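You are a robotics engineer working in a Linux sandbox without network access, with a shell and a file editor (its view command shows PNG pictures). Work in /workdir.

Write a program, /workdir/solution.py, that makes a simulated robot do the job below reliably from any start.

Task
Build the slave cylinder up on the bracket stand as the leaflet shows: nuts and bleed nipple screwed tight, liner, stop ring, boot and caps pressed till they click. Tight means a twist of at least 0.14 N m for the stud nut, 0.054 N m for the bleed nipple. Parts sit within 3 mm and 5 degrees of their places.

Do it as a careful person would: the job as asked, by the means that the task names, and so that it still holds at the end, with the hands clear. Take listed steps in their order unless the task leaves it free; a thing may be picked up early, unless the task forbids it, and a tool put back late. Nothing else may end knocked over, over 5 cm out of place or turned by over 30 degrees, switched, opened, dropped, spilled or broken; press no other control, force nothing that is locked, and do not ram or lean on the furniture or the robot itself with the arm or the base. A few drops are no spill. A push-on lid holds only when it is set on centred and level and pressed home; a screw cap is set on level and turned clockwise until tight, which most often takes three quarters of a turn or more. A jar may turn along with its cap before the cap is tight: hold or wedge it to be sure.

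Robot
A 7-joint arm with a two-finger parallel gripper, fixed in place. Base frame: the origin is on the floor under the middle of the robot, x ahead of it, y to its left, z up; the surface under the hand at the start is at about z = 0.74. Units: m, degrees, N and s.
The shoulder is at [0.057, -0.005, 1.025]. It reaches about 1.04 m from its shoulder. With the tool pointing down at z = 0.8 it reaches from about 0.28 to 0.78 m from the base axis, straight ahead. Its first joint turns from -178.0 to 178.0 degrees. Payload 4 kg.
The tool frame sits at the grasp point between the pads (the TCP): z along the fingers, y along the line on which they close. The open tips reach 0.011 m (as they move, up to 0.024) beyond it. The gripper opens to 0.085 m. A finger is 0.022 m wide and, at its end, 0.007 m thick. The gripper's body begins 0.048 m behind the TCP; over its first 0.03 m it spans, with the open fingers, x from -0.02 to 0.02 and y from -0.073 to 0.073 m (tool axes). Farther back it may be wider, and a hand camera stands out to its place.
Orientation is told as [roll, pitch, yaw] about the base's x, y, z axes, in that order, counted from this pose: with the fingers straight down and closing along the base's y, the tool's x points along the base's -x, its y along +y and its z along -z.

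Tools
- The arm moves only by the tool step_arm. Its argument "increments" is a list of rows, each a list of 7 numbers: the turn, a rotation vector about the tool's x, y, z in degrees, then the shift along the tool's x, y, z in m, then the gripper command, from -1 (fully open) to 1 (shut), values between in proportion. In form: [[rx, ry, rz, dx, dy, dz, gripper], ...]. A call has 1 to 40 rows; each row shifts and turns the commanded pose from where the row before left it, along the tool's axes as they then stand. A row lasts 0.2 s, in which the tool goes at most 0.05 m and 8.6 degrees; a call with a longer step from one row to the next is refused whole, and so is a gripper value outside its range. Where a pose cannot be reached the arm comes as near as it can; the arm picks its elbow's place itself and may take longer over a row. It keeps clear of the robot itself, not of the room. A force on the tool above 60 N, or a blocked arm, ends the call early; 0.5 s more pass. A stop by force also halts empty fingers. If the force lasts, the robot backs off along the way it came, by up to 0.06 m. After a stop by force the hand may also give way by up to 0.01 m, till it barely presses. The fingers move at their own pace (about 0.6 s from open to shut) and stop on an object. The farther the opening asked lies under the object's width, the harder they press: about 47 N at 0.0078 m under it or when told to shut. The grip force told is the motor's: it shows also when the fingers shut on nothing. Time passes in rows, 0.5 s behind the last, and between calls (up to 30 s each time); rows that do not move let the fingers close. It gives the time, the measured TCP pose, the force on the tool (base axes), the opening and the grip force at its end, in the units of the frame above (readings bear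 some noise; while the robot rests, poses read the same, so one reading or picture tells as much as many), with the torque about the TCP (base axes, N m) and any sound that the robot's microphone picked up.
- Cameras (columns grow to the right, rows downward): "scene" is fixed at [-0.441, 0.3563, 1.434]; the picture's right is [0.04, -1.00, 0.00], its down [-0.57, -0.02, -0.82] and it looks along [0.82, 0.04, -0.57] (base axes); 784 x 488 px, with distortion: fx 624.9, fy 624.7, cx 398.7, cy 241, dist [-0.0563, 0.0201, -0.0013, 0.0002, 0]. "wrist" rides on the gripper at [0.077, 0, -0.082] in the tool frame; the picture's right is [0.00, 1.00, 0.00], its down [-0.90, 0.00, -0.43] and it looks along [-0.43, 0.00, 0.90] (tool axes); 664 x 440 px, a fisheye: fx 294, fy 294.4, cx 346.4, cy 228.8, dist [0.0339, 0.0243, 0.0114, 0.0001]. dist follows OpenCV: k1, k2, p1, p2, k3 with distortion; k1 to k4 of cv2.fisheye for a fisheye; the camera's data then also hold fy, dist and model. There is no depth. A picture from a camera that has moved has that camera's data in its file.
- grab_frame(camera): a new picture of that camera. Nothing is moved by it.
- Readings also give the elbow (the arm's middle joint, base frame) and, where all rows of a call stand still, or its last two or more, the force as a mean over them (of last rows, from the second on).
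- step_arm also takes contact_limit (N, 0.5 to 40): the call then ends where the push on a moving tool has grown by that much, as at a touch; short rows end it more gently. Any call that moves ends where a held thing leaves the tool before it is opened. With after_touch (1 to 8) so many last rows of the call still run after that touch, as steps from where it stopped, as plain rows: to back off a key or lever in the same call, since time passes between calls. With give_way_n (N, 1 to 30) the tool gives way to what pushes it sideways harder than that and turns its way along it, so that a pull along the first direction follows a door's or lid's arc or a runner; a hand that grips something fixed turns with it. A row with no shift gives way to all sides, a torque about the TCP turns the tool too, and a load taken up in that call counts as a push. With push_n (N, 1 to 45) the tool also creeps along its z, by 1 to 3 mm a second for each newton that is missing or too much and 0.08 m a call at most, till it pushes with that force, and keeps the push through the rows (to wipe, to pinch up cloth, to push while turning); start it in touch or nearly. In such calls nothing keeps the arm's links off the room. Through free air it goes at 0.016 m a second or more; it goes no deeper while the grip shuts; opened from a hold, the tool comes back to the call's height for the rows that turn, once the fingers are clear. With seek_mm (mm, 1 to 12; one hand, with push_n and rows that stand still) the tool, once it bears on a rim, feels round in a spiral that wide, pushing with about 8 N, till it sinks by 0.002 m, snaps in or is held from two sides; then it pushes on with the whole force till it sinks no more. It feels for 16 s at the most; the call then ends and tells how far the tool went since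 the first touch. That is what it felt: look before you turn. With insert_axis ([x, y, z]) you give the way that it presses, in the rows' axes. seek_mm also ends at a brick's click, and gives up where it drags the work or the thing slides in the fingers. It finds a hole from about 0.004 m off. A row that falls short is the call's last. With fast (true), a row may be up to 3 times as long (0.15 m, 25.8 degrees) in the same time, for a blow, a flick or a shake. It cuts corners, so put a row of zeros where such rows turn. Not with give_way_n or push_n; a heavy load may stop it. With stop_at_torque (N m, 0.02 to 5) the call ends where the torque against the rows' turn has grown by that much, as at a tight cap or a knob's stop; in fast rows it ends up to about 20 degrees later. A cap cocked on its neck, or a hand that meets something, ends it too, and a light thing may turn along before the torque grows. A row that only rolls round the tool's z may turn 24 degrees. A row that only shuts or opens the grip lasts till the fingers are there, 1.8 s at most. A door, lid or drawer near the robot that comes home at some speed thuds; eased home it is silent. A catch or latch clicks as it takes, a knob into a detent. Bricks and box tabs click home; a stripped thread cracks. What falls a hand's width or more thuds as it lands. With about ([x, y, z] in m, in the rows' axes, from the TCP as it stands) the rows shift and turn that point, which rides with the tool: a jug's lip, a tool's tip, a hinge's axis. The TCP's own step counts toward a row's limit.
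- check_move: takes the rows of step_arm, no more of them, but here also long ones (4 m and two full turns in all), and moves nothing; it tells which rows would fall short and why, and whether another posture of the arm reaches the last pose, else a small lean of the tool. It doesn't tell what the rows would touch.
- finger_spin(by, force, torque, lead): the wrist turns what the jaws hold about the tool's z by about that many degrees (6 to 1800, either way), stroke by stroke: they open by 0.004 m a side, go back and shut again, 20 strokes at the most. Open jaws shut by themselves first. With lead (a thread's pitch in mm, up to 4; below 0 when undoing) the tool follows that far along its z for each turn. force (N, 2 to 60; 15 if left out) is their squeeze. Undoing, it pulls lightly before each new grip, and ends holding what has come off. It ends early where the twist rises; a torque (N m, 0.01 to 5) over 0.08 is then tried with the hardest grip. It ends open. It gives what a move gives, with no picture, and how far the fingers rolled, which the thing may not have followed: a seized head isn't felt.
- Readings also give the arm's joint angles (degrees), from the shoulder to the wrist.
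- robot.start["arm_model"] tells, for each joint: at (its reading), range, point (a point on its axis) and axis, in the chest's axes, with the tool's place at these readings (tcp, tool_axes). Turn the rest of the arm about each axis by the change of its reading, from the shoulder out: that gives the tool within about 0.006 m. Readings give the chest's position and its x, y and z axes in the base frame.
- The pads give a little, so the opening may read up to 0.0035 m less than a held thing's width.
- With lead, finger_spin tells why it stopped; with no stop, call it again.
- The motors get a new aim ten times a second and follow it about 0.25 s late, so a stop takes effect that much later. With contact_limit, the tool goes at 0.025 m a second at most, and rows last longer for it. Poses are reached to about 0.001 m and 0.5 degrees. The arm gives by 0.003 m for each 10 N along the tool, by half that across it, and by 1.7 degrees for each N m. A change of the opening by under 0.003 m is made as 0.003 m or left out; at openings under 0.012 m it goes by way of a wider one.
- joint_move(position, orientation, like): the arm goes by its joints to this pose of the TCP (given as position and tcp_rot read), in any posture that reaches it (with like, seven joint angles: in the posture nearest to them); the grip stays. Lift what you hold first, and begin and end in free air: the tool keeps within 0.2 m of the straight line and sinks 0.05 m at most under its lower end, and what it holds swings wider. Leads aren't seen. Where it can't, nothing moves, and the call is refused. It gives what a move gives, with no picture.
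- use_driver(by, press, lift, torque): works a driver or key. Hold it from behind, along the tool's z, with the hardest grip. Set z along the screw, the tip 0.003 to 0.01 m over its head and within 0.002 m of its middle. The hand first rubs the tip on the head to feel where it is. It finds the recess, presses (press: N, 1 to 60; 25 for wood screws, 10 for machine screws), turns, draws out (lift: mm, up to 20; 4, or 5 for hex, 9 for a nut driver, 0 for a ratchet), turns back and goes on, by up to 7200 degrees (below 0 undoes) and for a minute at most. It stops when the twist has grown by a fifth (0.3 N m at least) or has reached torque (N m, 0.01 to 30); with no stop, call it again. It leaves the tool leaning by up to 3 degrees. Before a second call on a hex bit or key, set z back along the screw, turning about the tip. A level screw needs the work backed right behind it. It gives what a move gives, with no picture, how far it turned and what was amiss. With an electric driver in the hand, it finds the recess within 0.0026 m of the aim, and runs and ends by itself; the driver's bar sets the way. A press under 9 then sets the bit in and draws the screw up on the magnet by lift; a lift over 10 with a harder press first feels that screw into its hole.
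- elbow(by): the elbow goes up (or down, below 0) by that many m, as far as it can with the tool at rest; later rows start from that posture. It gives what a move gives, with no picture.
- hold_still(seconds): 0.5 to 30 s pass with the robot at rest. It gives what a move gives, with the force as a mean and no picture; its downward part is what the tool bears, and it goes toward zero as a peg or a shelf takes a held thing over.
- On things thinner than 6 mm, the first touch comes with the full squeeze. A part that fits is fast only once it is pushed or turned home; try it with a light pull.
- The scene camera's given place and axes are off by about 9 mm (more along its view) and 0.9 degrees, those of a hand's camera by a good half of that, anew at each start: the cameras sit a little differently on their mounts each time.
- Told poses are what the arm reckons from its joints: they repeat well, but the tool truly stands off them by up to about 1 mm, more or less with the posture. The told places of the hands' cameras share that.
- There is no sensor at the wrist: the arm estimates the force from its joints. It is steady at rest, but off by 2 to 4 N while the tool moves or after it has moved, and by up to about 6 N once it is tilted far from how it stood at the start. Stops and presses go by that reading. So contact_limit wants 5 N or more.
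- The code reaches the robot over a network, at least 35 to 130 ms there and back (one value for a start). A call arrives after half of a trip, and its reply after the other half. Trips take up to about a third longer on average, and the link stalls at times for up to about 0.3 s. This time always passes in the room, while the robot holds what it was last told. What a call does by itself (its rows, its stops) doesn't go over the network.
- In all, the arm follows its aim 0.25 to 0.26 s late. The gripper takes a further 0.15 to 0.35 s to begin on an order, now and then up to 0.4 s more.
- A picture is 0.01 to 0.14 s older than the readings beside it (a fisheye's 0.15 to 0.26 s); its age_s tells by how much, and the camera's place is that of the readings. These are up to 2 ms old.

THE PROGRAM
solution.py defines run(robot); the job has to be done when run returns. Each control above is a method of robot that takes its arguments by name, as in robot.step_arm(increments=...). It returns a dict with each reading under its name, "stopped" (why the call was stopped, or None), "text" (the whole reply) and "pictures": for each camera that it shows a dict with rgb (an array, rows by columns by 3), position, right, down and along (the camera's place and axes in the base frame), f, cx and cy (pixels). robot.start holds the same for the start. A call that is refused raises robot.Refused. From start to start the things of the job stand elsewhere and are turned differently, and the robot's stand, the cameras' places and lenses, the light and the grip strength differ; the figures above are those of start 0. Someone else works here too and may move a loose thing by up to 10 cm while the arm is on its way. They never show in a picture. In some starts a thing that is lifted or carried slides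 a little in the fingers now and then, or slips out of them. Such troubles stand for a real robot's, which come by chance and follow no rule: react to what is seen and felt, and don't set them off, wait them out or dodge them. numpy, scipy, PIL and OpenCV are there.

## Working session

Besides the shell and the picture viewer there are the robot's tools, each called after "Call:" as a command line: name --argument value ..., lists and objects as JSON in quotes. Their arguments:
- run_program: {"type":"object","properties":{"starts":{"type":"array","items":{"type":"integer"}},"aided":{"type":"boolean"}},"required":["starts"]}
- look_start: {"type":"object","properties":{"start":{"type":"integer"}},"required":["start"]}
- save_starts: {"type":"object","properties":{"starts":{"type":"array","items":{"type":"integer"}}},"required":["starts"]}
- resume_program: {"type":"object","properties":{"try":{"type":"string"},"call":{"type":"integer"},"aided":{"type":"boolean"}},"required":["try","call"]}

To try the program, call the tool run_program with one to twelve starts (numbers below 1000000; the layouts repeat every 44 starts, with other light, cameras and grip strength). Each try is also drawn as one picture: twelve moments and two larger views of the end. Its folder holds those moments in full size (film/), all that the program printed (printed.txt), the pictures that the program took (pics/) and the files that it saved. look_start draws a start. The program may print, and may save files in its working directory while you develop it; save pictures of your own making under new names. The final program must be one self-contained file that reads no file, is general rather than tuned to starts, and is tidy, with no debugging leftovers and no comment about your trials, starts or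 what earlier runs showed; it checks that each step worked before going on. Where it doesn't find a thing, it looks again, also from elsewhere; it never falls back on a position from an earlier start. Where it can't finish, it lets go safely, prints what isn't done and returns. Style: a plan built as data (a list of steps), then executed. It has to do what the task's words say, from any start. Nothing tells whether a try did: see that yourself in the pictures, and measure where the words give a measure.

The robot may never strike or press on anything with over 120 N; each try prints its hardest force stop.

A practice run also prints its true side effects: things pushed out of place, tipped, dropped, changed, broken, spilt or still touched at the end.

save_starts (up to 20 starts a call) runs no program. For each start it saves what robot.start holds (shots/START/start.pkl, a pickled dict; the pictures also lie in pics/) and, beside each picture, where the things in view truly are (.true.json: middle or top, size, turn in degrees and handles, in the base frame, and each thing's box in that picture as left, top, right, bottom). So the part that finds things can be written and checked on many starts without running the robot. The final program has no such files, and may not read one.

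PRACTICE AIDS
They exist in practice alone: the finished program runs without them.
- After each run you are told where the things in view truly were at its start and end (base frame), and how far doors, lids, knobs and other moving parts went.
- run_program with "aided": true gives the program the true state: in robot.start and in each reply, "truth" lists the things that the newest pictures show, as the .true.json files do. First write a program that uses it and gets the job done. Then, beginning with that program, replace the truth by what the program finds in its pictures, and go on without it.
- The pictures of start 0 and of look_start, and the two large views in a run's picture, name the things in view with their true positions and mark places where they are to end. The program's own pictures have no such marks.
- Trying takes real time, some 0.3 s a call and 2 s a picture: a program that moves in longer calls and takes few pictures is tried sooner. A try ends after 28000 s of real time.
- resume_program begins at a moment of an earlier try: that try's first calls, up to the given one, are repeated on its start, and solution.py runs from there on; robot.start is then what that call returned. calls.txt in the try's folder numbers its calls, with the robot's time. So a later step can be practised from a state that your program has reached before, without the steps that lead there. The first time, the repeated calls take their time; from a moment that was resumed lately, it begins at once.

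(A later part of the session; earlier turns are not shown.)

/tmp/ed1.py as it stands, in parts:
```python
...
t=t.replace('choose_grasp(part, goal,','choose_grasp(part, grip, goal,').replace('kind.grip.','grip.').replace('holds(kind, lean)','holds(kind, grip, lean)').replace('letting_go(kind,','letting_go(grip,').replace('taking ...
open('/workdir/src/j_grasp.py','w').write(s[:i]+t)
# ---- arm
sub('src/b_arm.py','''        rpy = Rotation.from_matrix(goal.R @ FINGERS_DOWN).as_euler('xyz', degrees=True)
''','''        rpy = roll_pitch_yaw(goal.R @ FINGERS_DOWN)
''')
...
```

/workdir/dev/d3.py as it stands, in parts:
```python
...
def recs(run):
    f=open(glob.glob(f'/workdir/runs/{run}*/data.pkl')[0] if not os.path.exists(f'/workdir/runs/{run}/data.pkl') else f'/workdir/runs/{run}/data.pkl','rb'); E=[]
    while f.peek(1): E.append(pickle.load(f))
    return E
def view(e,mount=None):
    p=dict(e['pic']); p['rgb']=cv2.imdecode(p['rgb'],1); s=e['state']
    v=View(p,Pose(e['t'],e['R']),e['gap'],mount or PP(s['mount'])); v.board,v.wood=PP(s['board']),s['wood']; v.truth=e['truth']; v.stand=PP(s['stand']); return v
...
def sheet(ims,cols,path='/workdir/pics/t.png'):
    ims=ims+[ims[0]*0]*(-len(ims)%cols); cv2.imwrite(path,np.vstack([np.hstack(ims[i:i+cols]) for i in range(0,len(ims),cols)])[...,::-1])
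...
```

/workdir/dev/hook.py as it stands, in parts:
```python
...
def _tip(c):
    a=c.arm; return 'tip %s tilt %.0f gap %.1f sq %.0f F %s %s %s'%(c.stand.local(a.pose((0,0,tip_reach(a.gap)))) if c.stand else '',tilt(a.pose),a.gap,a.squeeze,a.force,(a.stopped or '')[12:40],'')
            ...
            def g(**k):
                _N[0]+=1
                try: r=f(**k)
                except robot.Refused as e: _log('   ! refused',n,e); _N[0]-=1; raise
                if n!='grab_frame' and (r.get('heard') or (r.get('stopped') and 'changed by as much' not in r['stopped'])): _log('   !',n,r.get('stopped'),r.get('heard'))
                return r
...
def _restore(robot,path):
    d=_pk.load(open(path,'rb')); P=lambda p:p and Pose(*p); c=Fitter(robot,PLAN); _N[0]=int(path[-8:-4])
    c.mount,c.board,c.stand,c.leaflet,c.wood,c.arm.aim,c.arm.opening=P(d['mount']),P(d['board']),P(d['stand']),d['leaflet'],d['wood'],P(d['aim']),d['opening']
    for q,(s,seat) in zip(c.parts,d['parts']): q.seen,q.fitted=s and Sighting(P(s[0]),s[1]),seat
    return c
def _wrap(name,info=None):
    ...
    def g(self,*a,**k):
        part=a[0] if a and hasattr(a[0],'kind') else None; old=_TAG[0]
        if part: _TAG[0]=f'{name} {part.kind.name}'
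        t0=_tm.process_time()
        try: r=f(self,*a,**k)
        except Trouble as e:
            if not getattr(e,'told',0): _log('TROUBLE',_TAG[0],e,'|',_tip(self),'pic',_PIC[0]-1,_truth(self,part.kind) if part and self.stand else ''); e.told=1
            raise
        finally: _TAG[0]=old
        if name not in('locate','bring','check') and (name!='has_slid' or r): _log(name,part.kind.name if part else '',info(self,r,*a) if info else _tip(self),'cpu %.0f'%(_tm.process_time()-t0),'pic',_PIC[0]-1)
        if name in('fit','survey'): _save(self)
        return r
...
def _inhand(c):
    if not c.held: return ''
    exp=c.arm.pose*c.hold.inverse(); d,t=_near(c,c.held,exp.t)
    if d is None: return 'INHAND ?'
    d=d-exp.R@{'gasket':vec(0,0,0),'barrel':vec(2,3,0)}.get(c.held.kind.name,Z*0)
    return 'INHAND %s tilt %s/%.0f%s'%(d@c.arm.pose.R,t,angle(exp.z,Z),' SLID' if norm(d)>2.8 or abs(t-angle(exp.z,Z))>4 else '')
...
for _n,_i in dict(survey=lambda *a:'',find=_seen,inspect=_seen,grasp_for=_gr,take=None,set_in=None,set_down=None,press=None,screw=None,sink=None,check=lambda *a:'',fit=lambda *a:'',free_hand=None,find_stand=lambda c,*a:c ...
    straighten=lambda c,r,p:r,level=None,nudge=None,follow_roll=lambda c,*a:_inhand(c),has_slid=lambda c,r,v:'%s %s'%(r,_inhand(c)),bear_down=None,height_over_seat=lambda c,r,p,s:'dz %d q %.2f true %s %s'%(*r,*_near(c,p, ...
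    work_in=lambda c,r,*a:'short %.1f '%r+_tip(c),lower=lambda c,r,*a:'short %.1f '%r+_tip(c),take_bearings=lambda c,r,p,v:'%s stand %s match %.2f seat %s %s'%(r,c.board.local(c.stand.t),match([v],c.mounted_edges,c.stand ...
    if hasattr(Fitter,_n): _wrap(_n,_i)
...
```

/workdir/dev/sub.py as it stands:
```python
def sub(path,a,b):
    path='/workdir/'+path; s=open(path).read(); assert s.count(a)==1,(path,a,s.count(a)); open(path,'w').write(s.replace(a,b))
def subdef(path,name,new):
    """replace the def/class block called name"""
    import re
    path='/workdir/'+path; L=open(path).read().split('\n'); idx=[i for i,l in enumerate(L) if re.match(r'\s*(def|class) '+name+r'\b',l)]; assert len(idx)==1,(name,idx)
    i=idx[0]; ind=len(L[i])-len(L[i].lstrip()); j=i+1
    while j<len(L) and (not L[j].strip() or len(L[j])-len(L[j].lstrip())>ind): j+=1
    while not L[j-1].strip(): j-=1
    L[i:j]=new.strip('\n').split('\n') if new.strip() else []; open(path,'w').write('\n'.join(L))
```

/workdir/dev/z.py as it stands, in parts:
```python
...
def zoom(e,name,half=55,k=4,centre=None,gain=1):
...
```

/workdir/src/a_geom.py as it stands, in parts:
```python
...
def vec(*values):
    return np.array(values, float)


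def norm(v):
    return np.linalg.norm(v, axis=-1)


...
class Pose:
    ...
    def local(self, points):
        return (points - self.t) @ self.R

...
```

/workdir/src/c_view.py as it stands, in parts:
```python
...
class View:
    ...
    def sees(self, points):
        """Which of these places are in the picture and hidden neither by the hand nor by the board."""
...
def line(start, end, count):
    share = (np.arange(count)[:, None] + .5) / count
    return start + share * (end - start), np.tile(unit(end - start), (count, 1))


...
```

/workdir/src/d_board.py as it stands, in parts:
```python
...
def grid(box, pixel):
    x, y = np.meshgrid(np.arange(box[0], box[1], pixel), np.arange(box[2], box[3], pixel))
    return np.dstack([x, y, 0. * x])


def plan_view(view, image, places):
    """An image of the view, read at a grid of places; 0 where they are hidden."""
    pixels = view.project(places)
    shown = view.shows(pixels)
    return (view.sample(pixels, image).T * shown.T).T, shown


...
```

```bash
cd /workdir && cat src/k_work.py
```

```text
# ---------------------------------------------------------------- handling the parts

class Handler(Cell):
    """The robot as it takes parts up and sets them down."""

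    def lower(self, goal, step=1.):
        """Goes slowly to a pose till something is in the way; tells how far short of it the hand stays."""
        arm = self.arm
        for _ in range(3):
            before = arm.pose.t
            if arm.move(goal, step=step, contact_limit=5):
                return 0
            if 'force' not in arm.stopped and self.held and not self.holding():
                raise Trouble(f'a move was stopped: {arm.stopped}')
            if norm(arm.pose.t - before) < 1:
                break
        return norm(goal.t - arm.pose.t)

    def grasp_for(self, part, grip, goal):
        loose = [other for other in self.parts if other.seen and not other.fitted and other is not part]
        avoided = [p for other in loose for p in other.prisms()] + [self.leaflet]
        return choose_grasp(part, grip, goal, self.prisms(part, *loose), avoided)

    def way_out(self, part):
        """The shift that brings a part out from under the flange of a loose barrel; none if it is not under it."""
        hull = part.seen.pose(part.kind.shape.hull)
        eaves = [p for other in self.parts if other.kind is BARREL and other is not part and other.seen and not other.fitted
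                 for p in other.prisms()]
        if not eaves or np.maximum(*distances(hull, eaves)).min() > 1:
            return Z * 0
        shifts = (heading(way) * far for far in range(4, 60, 4) for way in range(0, 360, 30))
        return next((shift for shift in shifts if distances(hull + shift, eaves)[0].min() > 4), Z * 0)

    def take(self, part, grasp):
        """Hovers over a part, looks once more from there, grips it and lifts it."""
        kind, grip, pose = part.kind, grasp.grip, part.seen.pose
        rise = Z * (lift_needed(pose * grasp.hold, grip.width - 4, part.prisms()) + HOVER)
        part.barred += [(pose * grasp.hold).z] * 2
        self.travel(pose * grasp.hold + rise, grasp.opening)
        del part.barred[-2:]
        view = self.look()
        pose = fit_pose([view], kind.shape.outline, pose, moves(0, 1, 5))
        score, count = rate(kind.shape, [view], pose)
        if score[0] < (kind.plain - .1) * count or norm(pose.t - part.seen.pose.t) > 3:
            raise Trouble(f'the {kind.name} is no longer where it was')
        tool, aside = pose * grasp.hold, self.way_out(part)
        self.go(tool + rise)
        if self.lower(tool, 2) > 1.5:
            part.barred.append(tool.z)
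            raise Trouble(f'something is in the way of the {kind.name}')
        self.go(max(0, grip.width - grip.squeeze), still=1)
        self.held, self.grip, self.hold, self.load = part, grip, grasp.hold, grasp.hold.local(kind.shape.hull[::3])
        if not self.holding():
            raise Trouble(f'the {kind.name} is not gripped')
        part.sure, part.seen, part.laid, part.barred = part.seen.lead > 10, None, None, []
        self.origin, self.arm.clicked = pose, False
        self.go(tool + Z * 10, tool + (Z * 10 + aside), tool + (rise + aside), step=15)

    def hover(self, pose):
        """Carries the held part to above this pose, clear of everything, and returns how far above."""
        rise = lift_needed(pose * self.hold, self.arm.gap, self.prisms(), self.load) + 20
        self.travel(pose * self.hold + Z * rise)
        if not self.holding():
            raise Trouble(f'the {self.held.kind.name} slipped out')
        return rise

    def shows_in_hand(self, view, shifts):
        """How well a view shows the held part after each of these shifts from its place between the pads."""
        kind, pose = self.held.kind, view.tool * self.hold.inverse()
        spins = NIPPLE.spins if kind is NIPPLE else (0,)
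        rated = [rate(kind.shape, [view], pose * spun(spin) + view.tool.y * y, shifts) for spin in spins for y in (-.4, 0, .4)]
        return np.max([scores / max(count, 25) for scores, count in rated], 0)

    def check_hold(self, view):
        """Makes sure by eye that the part is where it should be between the pads, and the right way up.
        Follows a hexagon that has rolled from its corners onto its flats."""
        kind, pose = self.held.kind, view.tool * self.hold.inverse()
        if kind is NIPPLE and self.arm.gap < kind.grip.width:
            shifts = np.arange(-4.5, 4.6, .3)[:, None] * unit(np.cross(Z, view.tool.y))
            pose += shifts[self.shows_in_hand(view, shifts).argmax()]
            self.hold = pose.inverse() * view.tool
        slides = np.arange(-12, 12.1, .4)
        quality = self.shows_in_hand(view, slides[:, None] * unit(np.cross(pose.t - view.pose.t, view.tool.y)))
        if quality.max() > max(.1, quality[abs(slides) < 1.7].max() + .2):
            raise Trouble(f'the {kind.name} has slid in the fingers')
        if right_way_round(kind, [view], pose) < -6:
            self.hold = Pose(R=turn(X * 180)) * self.hold
            raise Trouble(f'the {kind.name} is upside down')


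    def let_go(self):
        """Opens the jaws and draws them up and off the part."""
        arm, part = self.arm, self.held
        part.seen = Sighting(arm.aim * self.hold.inverse(), 'standing')
        self.held = self.load = None
        self.go(min(WIDE, self.grip.width + 6))
        self.go(arm.aim + Z * (lift_needed(arm.aim, self.grip.width - 4, part.prisms()) + 8), step=15)

    def spare_spots(self, part):
        """Three free spots of the board, well apart and in easy reach."""
        things = [p for p in self.prisms(part) if p[2] > self.board.t[2] + 1]
        places, spots = self.board(grid((-90, 361, -170, 21), 30)).reshape(-1, 3), []
        merit = np.minimum(distances(places, things)[0].min(0), 80) - abs(norm(places[:, :2]) - 500) / 10
        for _ in range(3):
            spots.append(places[merit.argmax()])
            merit[norm(places - spots[-1]) < 100] -= 40
        return spots

    def spare_places(self, part, attitude):
        """A goal on free spots where the part stands upright, or lies on its side, best so that it can be stood up next."""
        kind, prisms = part.kind, self.prisms(part)
        tipped = np.eye(3) if attitude == 'standing' else turn(Y * 90)
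        height = -(kind.shape.hull @ tipped[2]).min()
        poses = [Pose(spot + Z * height, turn(Z * a) @ tipped) for spot in self.spare_spots(part) for a in range(0, 360, 24)]
        if attitude == 'standing':
            return Goal(poses, (.2, 6 if kind.shape.height < kind.grip.width - 2 else 3))
        tools = [pose * spun(180) * holds(kind, kind.grip, 55)[0][1] + Z * 12 for pose in poses]
        costs = [0 if strain(tool, 20) is not None and lift_needed(tool, WIDE / 2, prisms) < 1 else 6 for tool in tools]
        return Goal(poses + [pose * spun(180) for pose in poses], (.2, 5), costs=costs * 2)

    def set_down(self, pose):
        """Sets the held part down on the board."""
        part, tool = self.held, pose * self.hold
        self.hover(pose)
        self.lower(tool)
        self.let_go()
        part.seen.attitude, part.laid = 'standing' if abs(pose.z[2]) > .9 else 'lying', pose if part.sure else None

    def nudge(self, part):
        """Pushes a part toward free room with the shut jaws."""
        arm, shove = self.arm, choose_shove(part, self.prisms(part))
        if not shove:
            raise Trouble(f'the {part.kind.name} cannot be gripped where it is')
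        tool, shift = shove
        self.travel(tool + Z * 40, 0)
        if self.lower(tool, 2) < 3:
            arm.move(arm.aim + (shift + unit(shift) * 7), step=2, contact_limit=8)
            part.seen.pose += unit(shift) * max(0, (arm.pose.t - tool.t) @ unit(shift) - 7)
            self.go(arm.aim + unit(shift) * -4)
        self.go(arm.aim + Z * 40)
        part.barred = []

    def lay_anew(self, part):
        """Takes a part and sets it down again, upright if that can be done and else on its side; failing both, nudges it."""
        kind = part.kind
        tries = [(replace(kind.grip, spins=ALL_ROUND) if kind.rolls else kind.grip, 'standing')]
        if kind.rolls:
            tries += [(grip, 'lying') for grip in [tries[0][0]] + kind.skew_grips * bool(abs(part.seen.pose.z[2]) < .8)]
        for grip, attitude in tries:
            grasp = self.grasp_for(part, grip, self.spare_places(part, attitude))
            if grasp:
                self.take(part, grasp)
                return self.set_down(grasp.release)
        self.nudge(part)

    def free_hand(self):
        """After a mishap: sets down what the hand still holds, and lifts the hand clear."""
        arm, part = self.arm, self.held
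        arm.aim = arm.pose
        if part and self.holding():
            rise = lift_needed(arm.aim, arm.gap, self.prisms(part), self.load) + 10
            if not arm.move(arm.aim + Z * rise, step=4, contact_limit=12):
                return self.let_go()
            for attitude in ('standing', 'lying'):
                goal = self.spare_places(part, attitude)
                found = letting_go(self.grip, self.hold, reachable(goal, self.hold), goal.drop, self.prisms(part))
                if found:
                    return self.set_down(found[1])
            return self.set_down(self.origin)
        if part:
            part.seen = part.seen or Sighting(Pose((*arm.pose.t[:2], BOARD_LEVEL + part.kind.shape.height / 2)), 'standing')
        self.held = self.load = None
        self.go(min(WIDE, arm.gap + 6))
        self.go(arm.aim + Z * (lift_needed(arm.aim, arm.gap, self.prisms(), margin=10) + 5), step=15)


# ---------------------------------------------------------------- fitting the parts

class Fitter(Handler):
    """The robot as it sets the parts in, fastens them and checks them."""

    def fitted(self, kind):
        return next((part for part in self.parts if part.kind is kind and part.fitted), None)

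    def seat(self, part):
        """The pose in which a part is to end: on the stand, moved as far as the guiding part is off its own seat."""
        guide = self.fitted(part.step.guide)
        frame = Pose(guide.seen.pose.t, self.stand.R) * guide.step.seat.inverse() if guide else self.stand
        return frame * part.step.seat

    def take_bearings(self, part, view):
        """Refits the stand and the part's guide to a view, which counts for less where the hand lies low and hides them.
        False if the stand had to be looked for anew."""
        stand = fit_pose([view], self.mounted_edges, self.stand, moves(0, 1, 5), (6, 3, 2, 2))
        shift, low = norm(stand(SMALL_BORE) - self.stand(SMALL_BORE)), tilt(view.tool) > 35
        if match([view], self.mounted_edges, stand) < .3 or low and shift > 4.5:
            self.find_stand()
            return False
        guide, trust = self.fitted(part.step.guide), .15 if low else .5 if shift < 2.5 else 1
        if guide:
            pose, back = stand * self.stand.inverse() * guide.seen.pose, self.stand * stand.inverse()
            pose = back * fit_pose([view], guide.kind.shape.outline, pose, moves(0, 1), (3, 2, 2))
            guide.seen.pose = between(guide.seen.pose, pose, trust / 2 if guide.kind is BARREL else 1)
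        self.move_stand(between(self.stand, stand, trust))
        return True

    def work_in(self, goal, slack, tries=3):
        """Lowers the held part; where it bears on a rim, feels round for the opening."""
        arm = self.arm
        self.lower(goal)
        for _ in range(tries):
            if arm.pose.t[2] - goal.t[2] > slack and not arm.clicked:
                arm.aim = arm.pose
                arm.move(still=5, push_n=5, seek_mm=3, insert_axis=(-Z @ arm.aim.R).tolist())
                arm.aim = arm.pose

    def set_in(self, part, release):
        """Carries the held part over its seat, lowers it till it is guided, and lets go."""
        arm, step, release = self.arm, part.step, self.seat(part).inverse() * release
        for _ in range(3):
            rise = self.hover(self.seat(part) * release)
            view = self.look()
            self.check_hold(view)
            if self.take_bearings(part, view):
                break
        else:
            raise Trouble('the stand is not to be made out')
        tool, slack = self.seat(part) * release * self.hold, step.drop[1] + 1.2 - release.t[2]
        self.go(tool + Z * (rise - 8), still=3)
        if step.thrust:
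            self.work_in(tool, slack + 1, 1)
            self.bear_down(Pose((*arm.pose.t[:2], tool.t[2] - 25), tool.R), step.thrust)
        else:
            self.work_in(tool, slack)
        short = arm.pose.t[2] - tool.t[2]
        if step.thrust:
            self.go(tool + Z * max(0, short))
        if (short > slack and not arm.clicked) or not self.holding():
            raise Trouble(f'the {part.kind.name} does not go in')
        self.let_go()

    def bring(self, part):
        """Takes a part from where it rests to its seat, by way of the board if it has to be turned over."""
        step = part.step
        for _ in range(6):
            self.locate(part)
            grasp = self.grasp_for(part, part.kind.grip, Goal([self.seat(part) * spun(a) for a in step.spins], step.drop, step.slant))
            if grasp:
                self.take(part, grasp)
                return self.set_in(part, grasp.release)
            self.lay_anew(part)
        raise Trouble(f'the {part.kind.name} cannot be brought upright')

    def upright(self, place, gaps, spins, *without):
        """The easiest pose with the fingers straight down and their tips at a place, or as near above it as there is
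        room for at these openings, closing at one of these turns on the stand."""
        prisms, options = self.prisms(*without), []
        for spin in spins:
            tool = Pose(place + Z * tip_reach(gaps[0]), self.stand.R @ turn(Z * spin) @ FINGERS_DOWN)
            lift = max(lift_needed(tool, gap, prisms, margin=.5) for gap in gaps)
            cost = strain(tool + Z * lift, 30)
            if cost is not None:
                options.append((cost + lift + angle(tool.x, self.arm.aim.x) / 180, tool + Z * lift))
        if not options:
            raise Trouble('the hand cannot reach there')
        return min(options, key=lambda option: option[0])[1]

    def bear_down(self, tool, most):
        """Comes down toward a pose and pushes harder till something clicks or the push is the most allowed."""
        arm, resting = self.arm, self.arm.force
        self.lower(tool)
        for _ in range(35):
            push, off = arm.force - resting, arm.pose.t - tool.t
            if arm.clicked or push[2] > most or off[2] < 1:
                break
            aside = .15 * (push - np.clip(push, -2, 2)) - .5 * (off - np.clip(off, -.5, .5))
            arm.move(arm.aim + vec(*aside[:2], -2), still=1)

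    def push(self, tool, height, gap, most):
        """Bears down on a pose from this height with the empty jaws, and tells how far short of it that ends."""
        self.travel(tool + Z * height, gap)
        self.bear_down(tool, most)
        short = self.arm.pose.t[2] - tool.t[2]
        self.go(tool + Z * height)
        return short

    def press(self, part, gap):
        """Presses a part home with the finger tips this far apart, till it clicks."""
        top = self.seat(part).t + Z * part.kind.shape.height / 2
        if not self.arm.clicked:
            self.push(self.upright(top, [gap], range(0, 360, 15), part) + -Z * 20, 40, gap, 50)
        if not self.arm.clicked:
            raise Trouble(f'the {part.kind.name} does not click')

    def level(self, part, gap):
        """Pushes lightly on a wide part from changing sides, first across the way it was held, till it lies level."""
        top, across = self.seat(part).t + Z * part.kind.shape.height / 2, bearing(self.arm.aim.y @ self.stand.R)
        for spin in across + vec(0, 90, 45, 135, 0, 90):
            tool = self.upright(top, [gap], (spin, spin + 180), part)
            self.travel(tool + Z * 35, gap)
            if self.lower(tool + -Z * 4) < 7.5:
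                return self.go(tool + Z * 35)
            self.bear_down(tool, 15)
            self.go(tool + Z * 35)
        raise Trouble(f'the {part.kind.name} lies askew')

    def sink(self, part):
        """Makes sure with the finger tips that a part has gone down the bore, and helps it if it sticks in the mouth."""
        barrel = self.fitted(BARREL)
        mouth = barrel.seen.pose.t + Z * (BARREL.shape.height / 2 - 4)
        tool = self.upright(mouth, [0], range(0, 360, 15), *self.parts)
        if self.push(tool, part.kind.shape.height + 12, 0, 12) > 2:
            raise Trouble(f'the {part.kind.name} sticks in the bore')

    def screw(self, part, stroke, tips, travel, pitch, torque):
        """Runs a part down its thread in strokes about its axis, pressing it lightly, then tightens it."""
        arm, grip = self.arm, part.kind.grip
        shut, wide = grip.width - 4, grip.width + 6
        foot = self.seat(part).t - Z * part.kind.shape.height / 2
        first = bearing(part.step.seat.t - SMALL_BORE) + stroke / 2
        start = self.upright(foot + Z * tips, [grip.width], (first, first + 180), part)
        self.travel(start + Z * (travel + 14), wide)
        if self.lower(start) > 2:
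            raise Trouble(f'something is in the way of the {part.kind.name}')
        strokes = math.ceil(travel / pitch * 6)
        for done in range(5, strokes + 25, 5):
            self.go(*(wide, start, shut, start * spun(stroke) + -Z * .95) * 5)
            arm.aim += Z * (arm.pose.t[2] - arm.aim.t[2] - .5)
            if arm.gap < grip.width - 2.5:
                raise Trouble(f'the {part.kind.name} is not on its thread')
            if done > strokes - 6:
                self.go(wide, start * spun(stroke / 2 - 15))
                arm.read(arm.robot.finger_spin(by=30, lead=pitch, torque=torque))
                arm.aim, arm.opening = arm.pose, arm.gap
                if 'torque' in arm.stopped:
                    return self.go(wide, arm.aim + Z * 25)
        raise Trouble(f'the {part.kind.name} does not get tight')

    def height_over_seat(self, part, side):
        """Looks at a part's seat from this side, and tells how far above it the part shows best and how well."""
        shape, barrel, found = part.kind.shape, self.fitted(BARREL), []
        for _ in range(2):
            top = self.seat(part).t + Z * shape.height / 2
            self.travel(self.viewpoint(top, side, 45, past=[part, barrel][:1 + bool(part.step.guide)]), WIDE)
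            view = self.look()
            if self.take_bearings(part, view):
                break
        eye = view.pose.t
        known = self.stand(self.mounted_edges(self.stand.local(eye))[0])
        for height, spin in itertools.product(range(-2, 16), (0,) if part.kind.keyed else part.kind.spins):
            pose = self.seat(part) * spun(spin) + Z * height
            points, tangents = shape.outline(pose.local(eye))
            points, tangents = pose(points), tangents @ pose.R.T
            telling = (norm(points[:, None] - known).min(1) > 2.5) & (self.stand.local(points)[:, 2] > BRACKET_TOP - 3)
            if barrel:
                telling &= ~BARREL.shape.hides(barrel.seen.pose.local(points), barrel.seen.pose.local(eye), np.arange(1, 80, 3.))
            scores, count = view.support(points[telling], tangents[telling], grid((-.5, .6, -.5, .6), .5).reshape(-1, 3))
            found.append((scores.max() / max(count, 25) - abs(height) / 100, height))
        return max(found)[::-1]

    def shows_on_seat(self, part, most):
        """Whether a part shows no more than this far above its seat, from any of three sides."""
        for side in (None, Z - self.arm.aim.x, Z + self.arm.aim.y):
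            height, quality = self.height_over_seat(part, side)
            if height <= most and quality > .1:
                return True
        return False

    def check(self, part):
        """Makes sure by eye that a part is down on its seat."""
        if not self.shows_on_seat(part, 3):
            raise Trouble(f'the {part.kind.name} is not seen on its seat')

    def straighten(self, part):
        """Shuts the jaws round a part's seat from two sides, which sets the part upright if it leans or hangs there.
        False if they find nothing."""
        grip = part.kind.grip
        wide, foot = min(WIDE, grip.width + 22), self.seat(part).t - Z * part.kind.shape.height / 2
        found = False
        for first in grip.spins[:1] if part.kind.keyed else (0, 90):
            tool = self.upright(foot + Z * (grip.zone[0] + 1), [grip.width, wide], (first, first + 180), part)
            self.travel(tool + Z * 30, wide)
            if self.lower(tool, 2) < 8:
                self.go(grip.width - min(grip.squeeze, 4.5), still=1)
                found |= self.arm.squeeze > 1.2
            self.go(wide, tool + Z * 30)
        return found

    def is_set_in(self, part):
        """Whether a part is on or over its seat after a mishap."""
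        return norm((part.seen.pose.t - self.seat(part).t)[:2]) < 30 and (self.straighten(part) or self.shows_on_seat(part, 15))

    def fit(self, part):
        """Does a part's step. After a mishap it frees the hand, looks again and goes on from what it finds."""
        finishes = []
        for attempt in range(8):
            try:
                if attempt:
                    self.free_hand()
                if not (attempt and part.seen and self.is_set_in(part)):
                    self.bring(part)
                    finishes = []
                part.seen.pose = self.seat(part) + Z * min(8, part.step.drop[1])
                finishes = finishes or list(part.step.finish)
                while finishes:
                    finishes[0](self, part)
                    del finishes[0]
                part.seen.pose, part.fitted = self.seat(part), True
                return
            except Trouble as trouble:
                print(f'Mishap: {trouble}.')
        raise Trouble(f'the {part.kind.name} could not be fitted')
```

```bash
cd /workdir && python - <<'E'
import sys; sys.path.insert(0,'dev')
from sub import *
H='dev/hook.py'
sub(H,"follow_roll=lambda c,*a:_inhand(c),has_slid=lambda c,r,v:'%s %s'%(r,_inhand(c)),","check_hold=lambda c,*a:_inhand(c),")
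sub(H,"if name not in('locate','bring','check') and (name!='has_slid' or r):","if name not in('locate','bring','check','check_hold'):")
sub(H,"work_in=lambda c,r,*a:'short %.1f '%r+_tip(c)","work_in=lambda c,r,g,s,*a:'short %.1f of %.1f '%(c.arm.pose.t[2]-g.t[2],s)+_tip(c)")
sub(H,"    for q,(s,seat) in zip(c.parts,d['parts']):","    for q,(s,seat) in zip(c.parts,d['parts']):")
E
cat dev/mk.sh dev/G; ls exp; cat exp/nip.py; ls runs | tail -30; ls runs/045_start31/*.pkl runs/045_start2/*.pkl runs/045_start7/*.pkl| xargs -n1 basename | tr '\n' ' '
```

```text
#!/bin/bash
# mk.sh extra.py : src/a..  + extra -> solution.py
cd /workdir; cat "$@" > solution.py; python3 -c "import ast;ast.parse(open('solution.py').read())"
#!/bin/bash
# G run pattern [n] [skip] [width]: log lines from the first match of pattern
grep -v -E "^ *[0-9]+ +[0-9]+ (fit|take|bear_down|set_down|lay_anew|free_hand|press|sink) " /workdir/runs/$1/log.txt | sed -E 's/^ *([0-9]+) +[0-9]+ /\1 /; s/ +/ /g; s/cpu [0-9]+ //; s/ow [0-9]+: the force on the tool/STOP/; s/\[ /[/g; s/ \]/]/g; s/take_bearings/tb/; s/height_over_seat/hos/; s/ pic / p/; s/ stand \[[^]]*\] match/ m/' | grep -m1 -A$(( ${3:-20} + ${4:-0} )) -E "$2" | tail -n +$(( ${4:-0} + 1 )) | cut -c1-${5:-150}
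nip.py
nut.py

def run(robot):
    import glob
    c=_restore(robot,sorted(glob.glob('/workdir/runs/045_start31/state03[0-4]*.pkl'))[-1]); arm=c.arm
    arm.aim=arm.pose; arm.opening=4
    def show(n):
        c.look(); print(n,_tip(c),_truth(c,NIPPLE),_truth(c,BARREL))
    show('hover')
    z0=c.stand.local(arm.pose((0,0,tip_reach(arm.gap))))[2]
    for z in (112,108,106,104,102.1):
        arm.move(arm.aim+Z*(z-z0),step=1,still=2); z0=z
        show(z)
    arm.move(19,still=2); show('open')
    arm.move(arm.aim+Z*18,step=15,still=2); show('up')
042_start8
042_start9
043_start4
044_start0
044_start12
044_start13
044_start15
044_start17
044_start2
044_start22
044_start26
044_start38
044_start7
044_start8
044_start9
045_start0
045_start11
045_start13
045_start14
045_start15
045_start2
045_start22
045_start31
045_start38
045_start5
045_start7
045_start8
046_start0
047_start0
048_start31
data.pkl state0021.pkl state0046.pkl state0087.pkl state0108.pkl state0128.pkl state0158.pkl state0190.pkl state0225.pkl state0249.pkl state0271.pkl state0294.pkl state0328.pkl state0367.pkl state0399.pkl state0420.pkl state0473.pkl data.pkl state0021.pkl state0041.pkl state0088.pkl state0109.pkl state0129.pkl state0151.pkl state0183.pkl state0225.pkl state0249.pkl state0270.pkl state0293.pkl state0335.pkl data.pkl state0021.pkl state0041.pkl state0177.pkl state0198.pkl state0217.pkl state0239.pkl state0273.pkl state0309.pkl state0333.pkl state0354.pkl state0377.pkl state0412.pkl state0464.pkl 
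```

```bash
cd /workdir/dev && cat d3.py z.py | head -120; ./G 045_start2 "TROUBLE.*tip" 30 0 170
```

```text
from lib import *
KN={k.name:k for k in PLAINEST_FIRST}
PP=lambda p:p and Pose(*p[:2])
def recs(run):
    f=open(glob.glob(f'/workdir/runs/{run}*/data.pkl')[0] if not os.path.exists(f'/workdir/runs/{run}/data.pkl') else f'/workdir/runs/{run}/data.pkl','rb'); E=[]
    while f.peek(1): E.append(pickle.load(f))
    return E
def view(e,mount=None):
    p=dict(e['pic']); p['rgb']=cv2.imdecode(p['rgb'],1); s=e['state']
    v=View(p,Pose(e['t'],e['R']),e['gap'],mount or PP(s['mount'])); v.board,v.wood=PP(s['board']),s['wood']; v.truth=e['truth']; v.stand=PP(s['stand']); return v
def over(e,k=1):
    v=view(e); im=v.rgb.clip(0,255).astype(np.uint8).copy(); im=cv2.resize(im,None,fx=k,fy=k,interpolation=cv2.INTER_CUBIC); pr=lambda P:(v.project(P)+.5)*k-.5
    if v.stand:
        for o,p in ((stand_edges,v.stand),(board_edges,v.board)): dots(im,pr(p(o(p.local(v.pose.t))[0])),(0,255,0),.7)
    for n,s,seat in e['state']['parts']:
        if s: p=PP(s); P=p(KN[n].shape.outline(p.local(v.pose.t))[0]); dots(im,pr(P[v.sees(P)]),(255,0,255),.6)
    cv2.putText(im,e['name'],(5,15),0,.5,(255,255,0),1); return im
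def sheet(ims,cols,path='/workdir/pics/t.png'):
    ims=ims+[ims[0]*0]*(-len(ims)%cols); cv2.imwrite(path,np.vstack([np.hstack(ims[i:i+cols]) for i in range(0,len(ims),cols)])[...,::-1])
def cell(e):
    s=e['state']; c=Fitter.__new__(Fitter); c.mount,c.board,c.stand,c.wood,c.load=PP(s['mount']),PP(s['board']),PP(s['stand']),s['wood'],None
    c.leaflet=slab(c.board,-560,620,300,500,240)
    c.parts=[Part(st,q and Sighting(PP(q),q[2]),[],seat) for st,(n,q,seat) in zip(PLAN,s['parts'])]
    return c
if __name__=='__main__':
    ims=[]
    for a in sys.argv[1:]:
        r,ks=a.split(':'); E=recs(r); ims+=[over(E[int(k)]) for k in ks.split(',')]
    sheet(ims,min(3 if len(ims)>4 else 2,len(ims)))
# z.py run:pic[,pic] ... : zoomed crops around a part (name in env K) without overlay, with overlay
from d3 import *
def zoom(e,name,half=55,k=4,centre=None,gain=1):
    v=view(e); P=[PP(s) for n,s,_ in e['state']['parts'] if n==name and s]
    if e['state']['hold'] and e['state']['hold'][0]==name: P=[v.tool*Pose(*e['state']['hold'][1:]).inverse()]
    c=centre if centre is not None else P[0].t
    x,y=v.project(c).round().astype(int); im=np.pad((255*(v.rgb/255)**(1/gain)).clip(0,255).astype(np.uint8),((half,half),(half,half),(0,0)))[max(y,0):y+2*half,max(x,0):x+2*half]
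    im=cv2.resize(im,(2*half*k,2*half*k),interpolation=cv2.INTER_CUBIC)
    if P and os.environ.get('O'):
        p=P[0]; Q=p(KN[name].shape.outline(p.local(v.pose.t))[0]); dots(im,(v.project(Q)-(x-half,y-half)+.5)*k-.5,(255,0,255),.8)
    return im
if __name__=='__main__':
    ims=[]
    for a in sys.argv[2:]:
        r,ks=a.split(':'); E=recs(r); ims+=[zoom(E[int(k)],sys.argv[1],int(os.environ.get('H',55)),int(os.environ.get('K',3)),gain=float(os.environ.get('GA',1))) for k in ks.split(',')]
    sheet(ims,min(4,len(ims)))
136 TROUBLE take washer the washer is no longer where it was | tip [-259.7 -67.2 20.9] tilt 0 gap 30.7 sq 0 F [-0.5 0. -1.3] p24 ['[126.9 -3. 79.1] 0 38.0', '[-265.2 -66.
140 inspect washer True standing [-266.6 -67.5 9.8] tilt 0 q 0.81 lead 139 err [1.8 -0.2 0.2] 0 p25
140 grasp_for washer skew0 cost 0.8 tilt 0->0 open 31 drop 4.4 p25
146 lower short 0.0 tip [-265. -68.3 6.1] tilt 0 gap 31.7 sq 0 F [-0.4 -0.4 -0.1] p26
152 tb washer True m 0.45 seat [-0. -0. -0.] INHAND [1.4 0.1 0.2] tilt 0/0 p27
154 lower short 0.0 tip [47.4 -3.3 76.5] tilt 0 gap 18.7 sq 31 F [0.7 -0.9 0.6] p27
154 work_in short 0.0 tip [47.4 -3.3 76.5] tilt 0 gap 18.7 sq 31 F [0.7 -0.9 0.6] p27
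156 set_in washer tip [47.5 -3.9 91.6] tilt 0 gap 24.7 sq 0 F [-0.2 -0.8 -1.2] p27
158 tb washer True m 0.45 seat [-0. 0. -0.] p28
158 hos washer dz 1 q 0.36 true [1.7 -0.5 1.3] 0 p28
161 inspect nut True standing [-314. -120.9 11.7] tilt 0 q 0.88 lead 31 err [0.3 0.7 0.3] 0 p29
161 grasp_for nut skew0 cost 1.4 tilt 0->0 open 25 drop 6.0 p29
165 lower short 0.0 tip [-314. -121. 10.1] tilt 0 gap 24.7 sq 0 F [0. -0.7 0.] p30
171 tb nut True m 0.52 seat [-0. 0. 0.] INHAND [0.6 -0.1 -0.5] tilt 0/0 p31
173 lower short 0.0 tip [128.1 -3. 87.8] tilt 0 gap 12.7 sq 36 F [1.4 -2.1 3.4] p31
173 work_in short 0.0 tip [128.1 -3. 87.8] tilt 0 gap 12.7 sq 36 F [1.4 -2.1 3.4] p31
175 set_in nut tip [126.9 -3.6 99.8] tilt 0 gap 19.2 sq 0 F [-0.5 -0.3 -0.5] p31
177 lower short 0.0 tip [127.2 -3.3 86.7] tilt 0 gap 19.2 sq 0 F [0.4 -0.3 0.2] p31
189 ! finger_spin the twist at the wrist rose to the torque asked for None
190 screw nut tip [128.9 -2.9 105.9] tilt 0 gap 18.7 sq 0 F [0. 0.1 -0.5] p31
194 inspect nut True standing [-264.7 -121.6 11.] tilt 0 q 0.59 lead 18 err [0.8 1.3 0.3] 0 p32
194 grasp_for nut skew0 cost 1.4 tilt 0->0 open 25 drop 6.0 p32
200 lower short 0.0 tip [-265.2 -121.5 9.6] tilt 0 gap 24.7 sq 0 F [1.4 0.3 -0.3] p33
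206 tb nut True m 0.65 seat [-0. -0. 0.] INHAND [0.2 -0.4 -0.] tilt 0/0 p34
208 lower short 0.0 tip [48.1 -3.4 87.5] tilt 0 gap 12.7 sq 34 F [-0.4 -1.1 4.2] p34
208 work_in short 0.0 tip [48.1 -3.4 87.5] tilt 0 gap 12.7 sq 34 F [-0.4 -1.1 4.2] p34
210 set_in nut tip [47.9 -3.7 99.7] tilt 0 gap 19.2 sq 0 F [0. -0.2 -1.1] p34
212 lower short 0.0 tip [47.4 -3.4 86.7] tilt 0 gap 19.2 sq 0 F [0.5 -0.5 0.5] p34
224 ! finger_spin the twist at the wrist rose to the torque asked for None
225 screw nut tip [47.3 -3.5 105.8] tilt 0 gap 18.7 sq 0 F [1.6 0.3 0.5] p34
229 inspect spring True standing [200.3 -0.6 17.1] tilt 0 q 0.52 lead 65 err [-0.8 0.3 0.] 0 p35
```

```bash
cd /workdir/dev && cat > t_show.py <<'E'
from d3 import *
# t_show.py run kind : pictures after the last trouble with the true place of that part, zoomed
TN={'gasket':'flange gasket','liner':'steel liner','barrel':'cylinder barrel','washer':'thick washer','nut':'stud nut','spring':'return spring','cup seal':'cup seal','piston':'cylinder piston','stop ring':'brass stop ring','bleed nipple':'bleed nipple','red cap':'red dust cap','rod':'clutch rod','boot':'rubber boot','blue tip':'blue rod tip'}
def true(e,n): return [t for t in e['truth'] or [] if t['name']==TN[n]]
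if __name__=='__main__':
  from z import zoom
  ims=[]
  for a in sys.argv[1:]:
    r,n,k0=a.split(':'); E=recs(r); out=[]
    for k,e in enumerate(E[int(k0):],int(k0)):
        t=true(e,n)
        if t:
            c=vec(*t[0]['centre'])*1000; v=view(e)
            if v.sees(c): out.append((norm(v.pose.t-c),k,c,t[0]['tilt'],t[0]['yaw']))
    print(a,len(E),[(round(o[0]),o[1]) for o in sorted(out,key=lambda o:o[0])[:10]],view(E[-1]).stand.local(out[-1][2]),out[-1][3:])
    for o in sorted(out,key=lambda o:o[0])[:4]: ims.append(zoom(E[o[1]],n,100,2,o[2],1.2))
  sheet(ims,4)
E
for r in 2 7 31 22; do grep -n TROUBLE ../runs/045_start$r/log.txt | cut -c1-220 | head -5; echo; done
```

```text
57: 136    276 TROUBLE take washer the washer is no longer where it was | tip [-259.7  -67.2   20.9] tilt 0 gap 30.7 sq 0 F [-0.5  0.  -1.3]   pic 24 ['[126.9  -3.   79.1] 0 38.0', '[-265.2  -66.4   10.1] 0 -45.0']
197: 431   1156 TROUBLE take boot a move was stopped: stopped in row 5: the held thing left the tool; the commanded pose is now the measured one | tip [307.2  69.5  54.2] tilt 10 gap 37.7 sq 0 F [ 0.9 -0.4 -0.3] ow 5: th
236: 571   1412 TROUBLE press blue tip the blue tip does not click | tip [ 85.6  -3.5 177.3] tilt 0 gap 0.0 sq 34 F [ 0.  -1.1  0. ]   pic 73 ['[ 85.7  -3.8 185.2] 1 180.0']
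250: 715   1772 TROUBLE find blue tip the blue tip is not to be seen | tip [402.3  20.6 140.9] tilt 0 gap 85.2 sq 0 F [ 0.1 -1.  -0.4]   pic 115 ['[27.9 30.4 70.6] 134 4.0']
254: 825   2043 TROUBLE find blue tip the blue tip is not to be seen | tip [402.8  20.2 141.2] tilt 0 gap 85.2 sq 0 F [ 1.9  0.1 -0.9]   pic 149 ['[27.9 30.4 70.6] 134 4.0']

40: 141    268 TROUBLE level liner the liner lies askew | tip [-25.3  -3.2 103.6] tilt 0 gap 65.4 sq 0 F [-0.6 -0.5  1.7]   pic 13 ['[-26.1  -2.9  98.7] 0 -115.0']
173: 422   1017 TROUBLE take bleed nipple the bleed nipple is no longer where it was | tip [ 264.6 -168.    37.4] tilt 40 gap 24.7 sq 0 F [-0.9  0.2  1.3]   pic 50 ['[ 262.8 -172.     6.6] 90 -48.0']
210: 551   1446 TROUBLE press red cap the red cap does not click | tip [ 85.  -37.9 129. ] tilt 0 gap 0.0 sq 37 F [ 0.1 -1.1  1.1]   pic 65 ['[ 84.5 -35.4 135.7] 178 7.0']
224: 649   1678 TROUBLE find red cap the red cap is not to be seen | tip [391.5   7.6 139.4] tilt 0 gap 85.1 sq 0 F [-2.1 -0.8  0.6]   pic 93 ['[101.5 -39.5  75.9] 71 46.0']
228: 732   1868 TROUBLE find red cap the red cap is not to be seen | tip [391.2   7.3 139.3] tilt 0 gap 85.1 sq 0 F [-1.9 -1.1  0.7]   pic 119 ['[101.5 -39.5  75.9] 71 46.0']

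155: 363    972 TROUBLE screw bleed nipple the bleed nipple is not on its thread | tip [ 85.2 -36.9  93.1] tilt 0 gap 9.2 sq 0 F [-0.1  1.7  2.4]   pic 51 ['[ 83.3 -37.8 123.9] 0 -176.0']
176: 507   1304 TROUBLE locate bleed nipple the bleed nipple is not to be made out | tip [159.6 -42.2 139.8] tilt 0 gap 85.1 sq 0 F [ 1.   2.1 -0.4]   pic 92 ['[ 59.5 -29.3  72.3] 139 -55.0']
188: 627   1567 TROUBLE locate bleed nipple the bleed nipple is not to be made out | tip [ 300.8 -128.6  209.9] tilt 0 gap 85.1 sq 0 F [0.6 2.7 0.7]   pic 129 ['[ 59.5 -29.3  72.3] 139 -55.0']
200: 808   1976 TROUBLE locate bleed nipple the bleed nipple is not to be made out | tip [ 301.1 -128.   209.9] tilt 0 gap 85.1 sq 0 F [0.  0.6 0.5]   pic 185 ['[ 59.5 -29.3  72.3] 139 -55.0']
212: 989   2386 TROUBLE locate bleed nipple the bleed nipple is not to be made out | tip [ 300.5 -128.4  209.7] tilt 0 gap 85.1 sq 0 F [ 1.5  1.3 -0.4]   pic 241 ['[ 59.5 -29.3  72.3] 139 -55.0']

7:  33     77 TROUBLE set_in gasket a move was stopped: the held thing left the tool; the commanded pose is now the measured one | tip [ 74.7   3.7 125.1] tilt 10 gap 48.4 sq 0 F [ 1.4 -0.1  0.9] ng left the tool; the co
42: 107    248 TROUBLE set_in barrel the barrel does not go in | tip [ 86.3  -3.6 153.7] tilt 0 gap 36.3 sq 49 F [ 0.7 -1.1  1.3]   pic 17 ['[ 87.    0.  132.3] 0 -45.0']
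53: 132    334 TROUBLE set_in barrel the barrel does not go in | tip [ 86.6   0.8 152.3] tilt 0 gap 36.9 sq 42 F [ 0.8  1.8 -0.6]   pic 20 ['[ 87.7  -0.5 132.3] 0 -45.0']
64: 156    420 TROUBLE set_in barrel the barrel does not go in | tip [ 80.3  -5.6 151.8] tilt 0 gap 36.3 sq 49 F [ 2.  -0.9 -0.2]   pic 23 ['[ 87.1   0.1 132.8] 0 -45.0']
75: 180    504 TROUBLE set_in barrel the barrel does not go in | tip [ 91.2  -1.1 151.6] tilt 0 gap 36.9 sq 41 F [ 2.5 -0.8  2.8]   pic 26 ['[ 86.6  -0.3 132.9] 0 -45.0']
```

```bash
cd /workdir/dev && python t_show.py "045_start2:blue tip:75" "045_start7:red cap:67" "045_start31:bleed nipple:53" "045_start22:gasket:9"
```

```text
045_start2:blue tip:75 319 [(154, 96), (154, 232), (154, 130), (154, 266), (154, 198), (154, 233), (155, 164), (155, 267), (155, 300), (155, 301)] [27.9  30.4  70.65] (134, 4.0)
045_start7:red cap:67 249 [(143, 230), (143, 204), (144, 101), (144, 153), (144, 178), (145, 128), (145, 75), (145, 231), (145, 205), (145, 102)] [101.48 -39.47  75.87] (71, 46.0)
045_start31:bleed nipple:53 401 [(106, 363), (108, 391), (110, 88), (116, 353), (127, 93), (129, 220), (129, 254), (129, 209), (129, 153), (129, 105)] [ 59.52 -29.28  72.31] (139, -55.0)
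045_start22:gasket:9 39 [(123, 13), (132, 10), (133, 9), (167, 14), (200, 32), (200, 35), (200, 23), (200, 29), (201, 26), (201, 38)] [66.23 16.12 75.54] (34, -62.0)
```

View /workdir/pics/t.png

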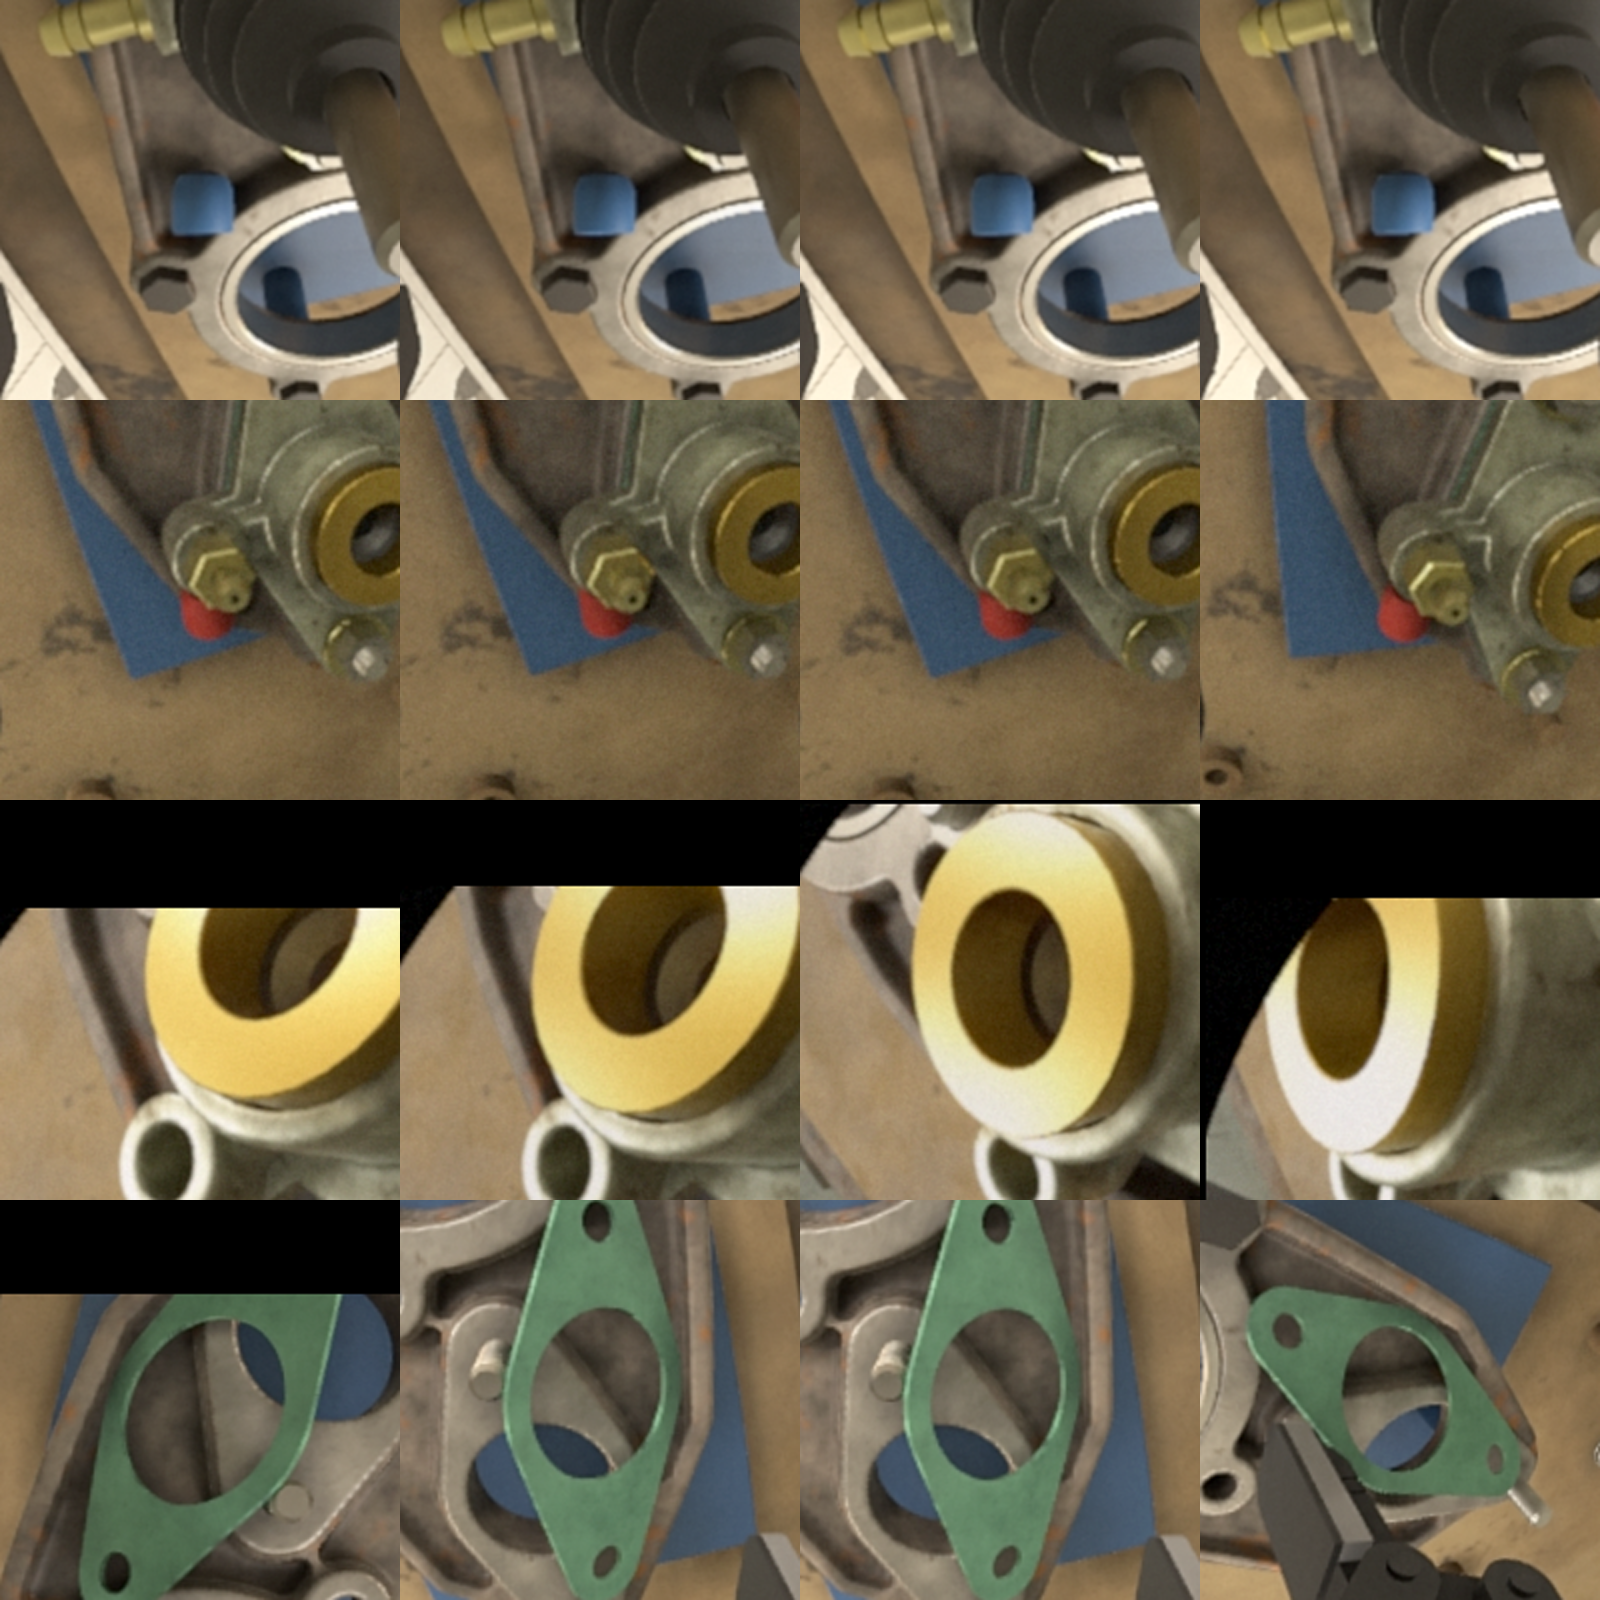

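```bash
cd /workdir/dev && cat > t_ortho.py <<'E'
from d3 import *
ims=[]
for lvl in (68.2,60):
    acc=[]
    for r in ('045_start5','045_start11','045_start14','045_start8','045_start15','045_start38'):
        E=recs(r); st=E[8]['state']
        for e in E[:16]:
            if e['state']['stand'] is None or (e['state']['parts'][1][2]) or not e['name'].endswith('gasket') : continue
            v=view(e)
            if norm(v.pose.t-v.stand((40,0,68)))>230: continue
            G=v.stand(grid((-100,160,-75,75),.25)[::-1]+Z*lvl); im,sh=plan_view(v,v.rgb,G)
            im=im/np.median(im[sh])*110; im[~sh]=np.nan; acc.append(im)
    print(len(acc))
    im=np.nan_to_num(np.nanmedian(acc,0)).clip(0,255).astype(np.uint8).copy()
    for x in range(-100,160,20): cv2.line(im,((x+100)*4,0),((x+100)*4,12),(255,255,0),1); cv2.putText(im,str(x),((x+100)*4+2,22),0,.4,(255,255,0),1)
    for y in range(-60,75,20): cv2.line(im,(0,(75-y)*4),(12,(75-y)*4),(255,255,0),1); cv2.putText(im,str(y),(14,(75-y)*4+4),0,.4,(255,255,0),1)
    ims.append(im)
sheet(ims,1)
E
python t_ortho.py 2>&1 | grep -v -i warn
```

```text
  im=np.nan_to_num(np.nanmedian(acc,0)).clip(0,255).astype(np.uint8).copy()
12
12
```

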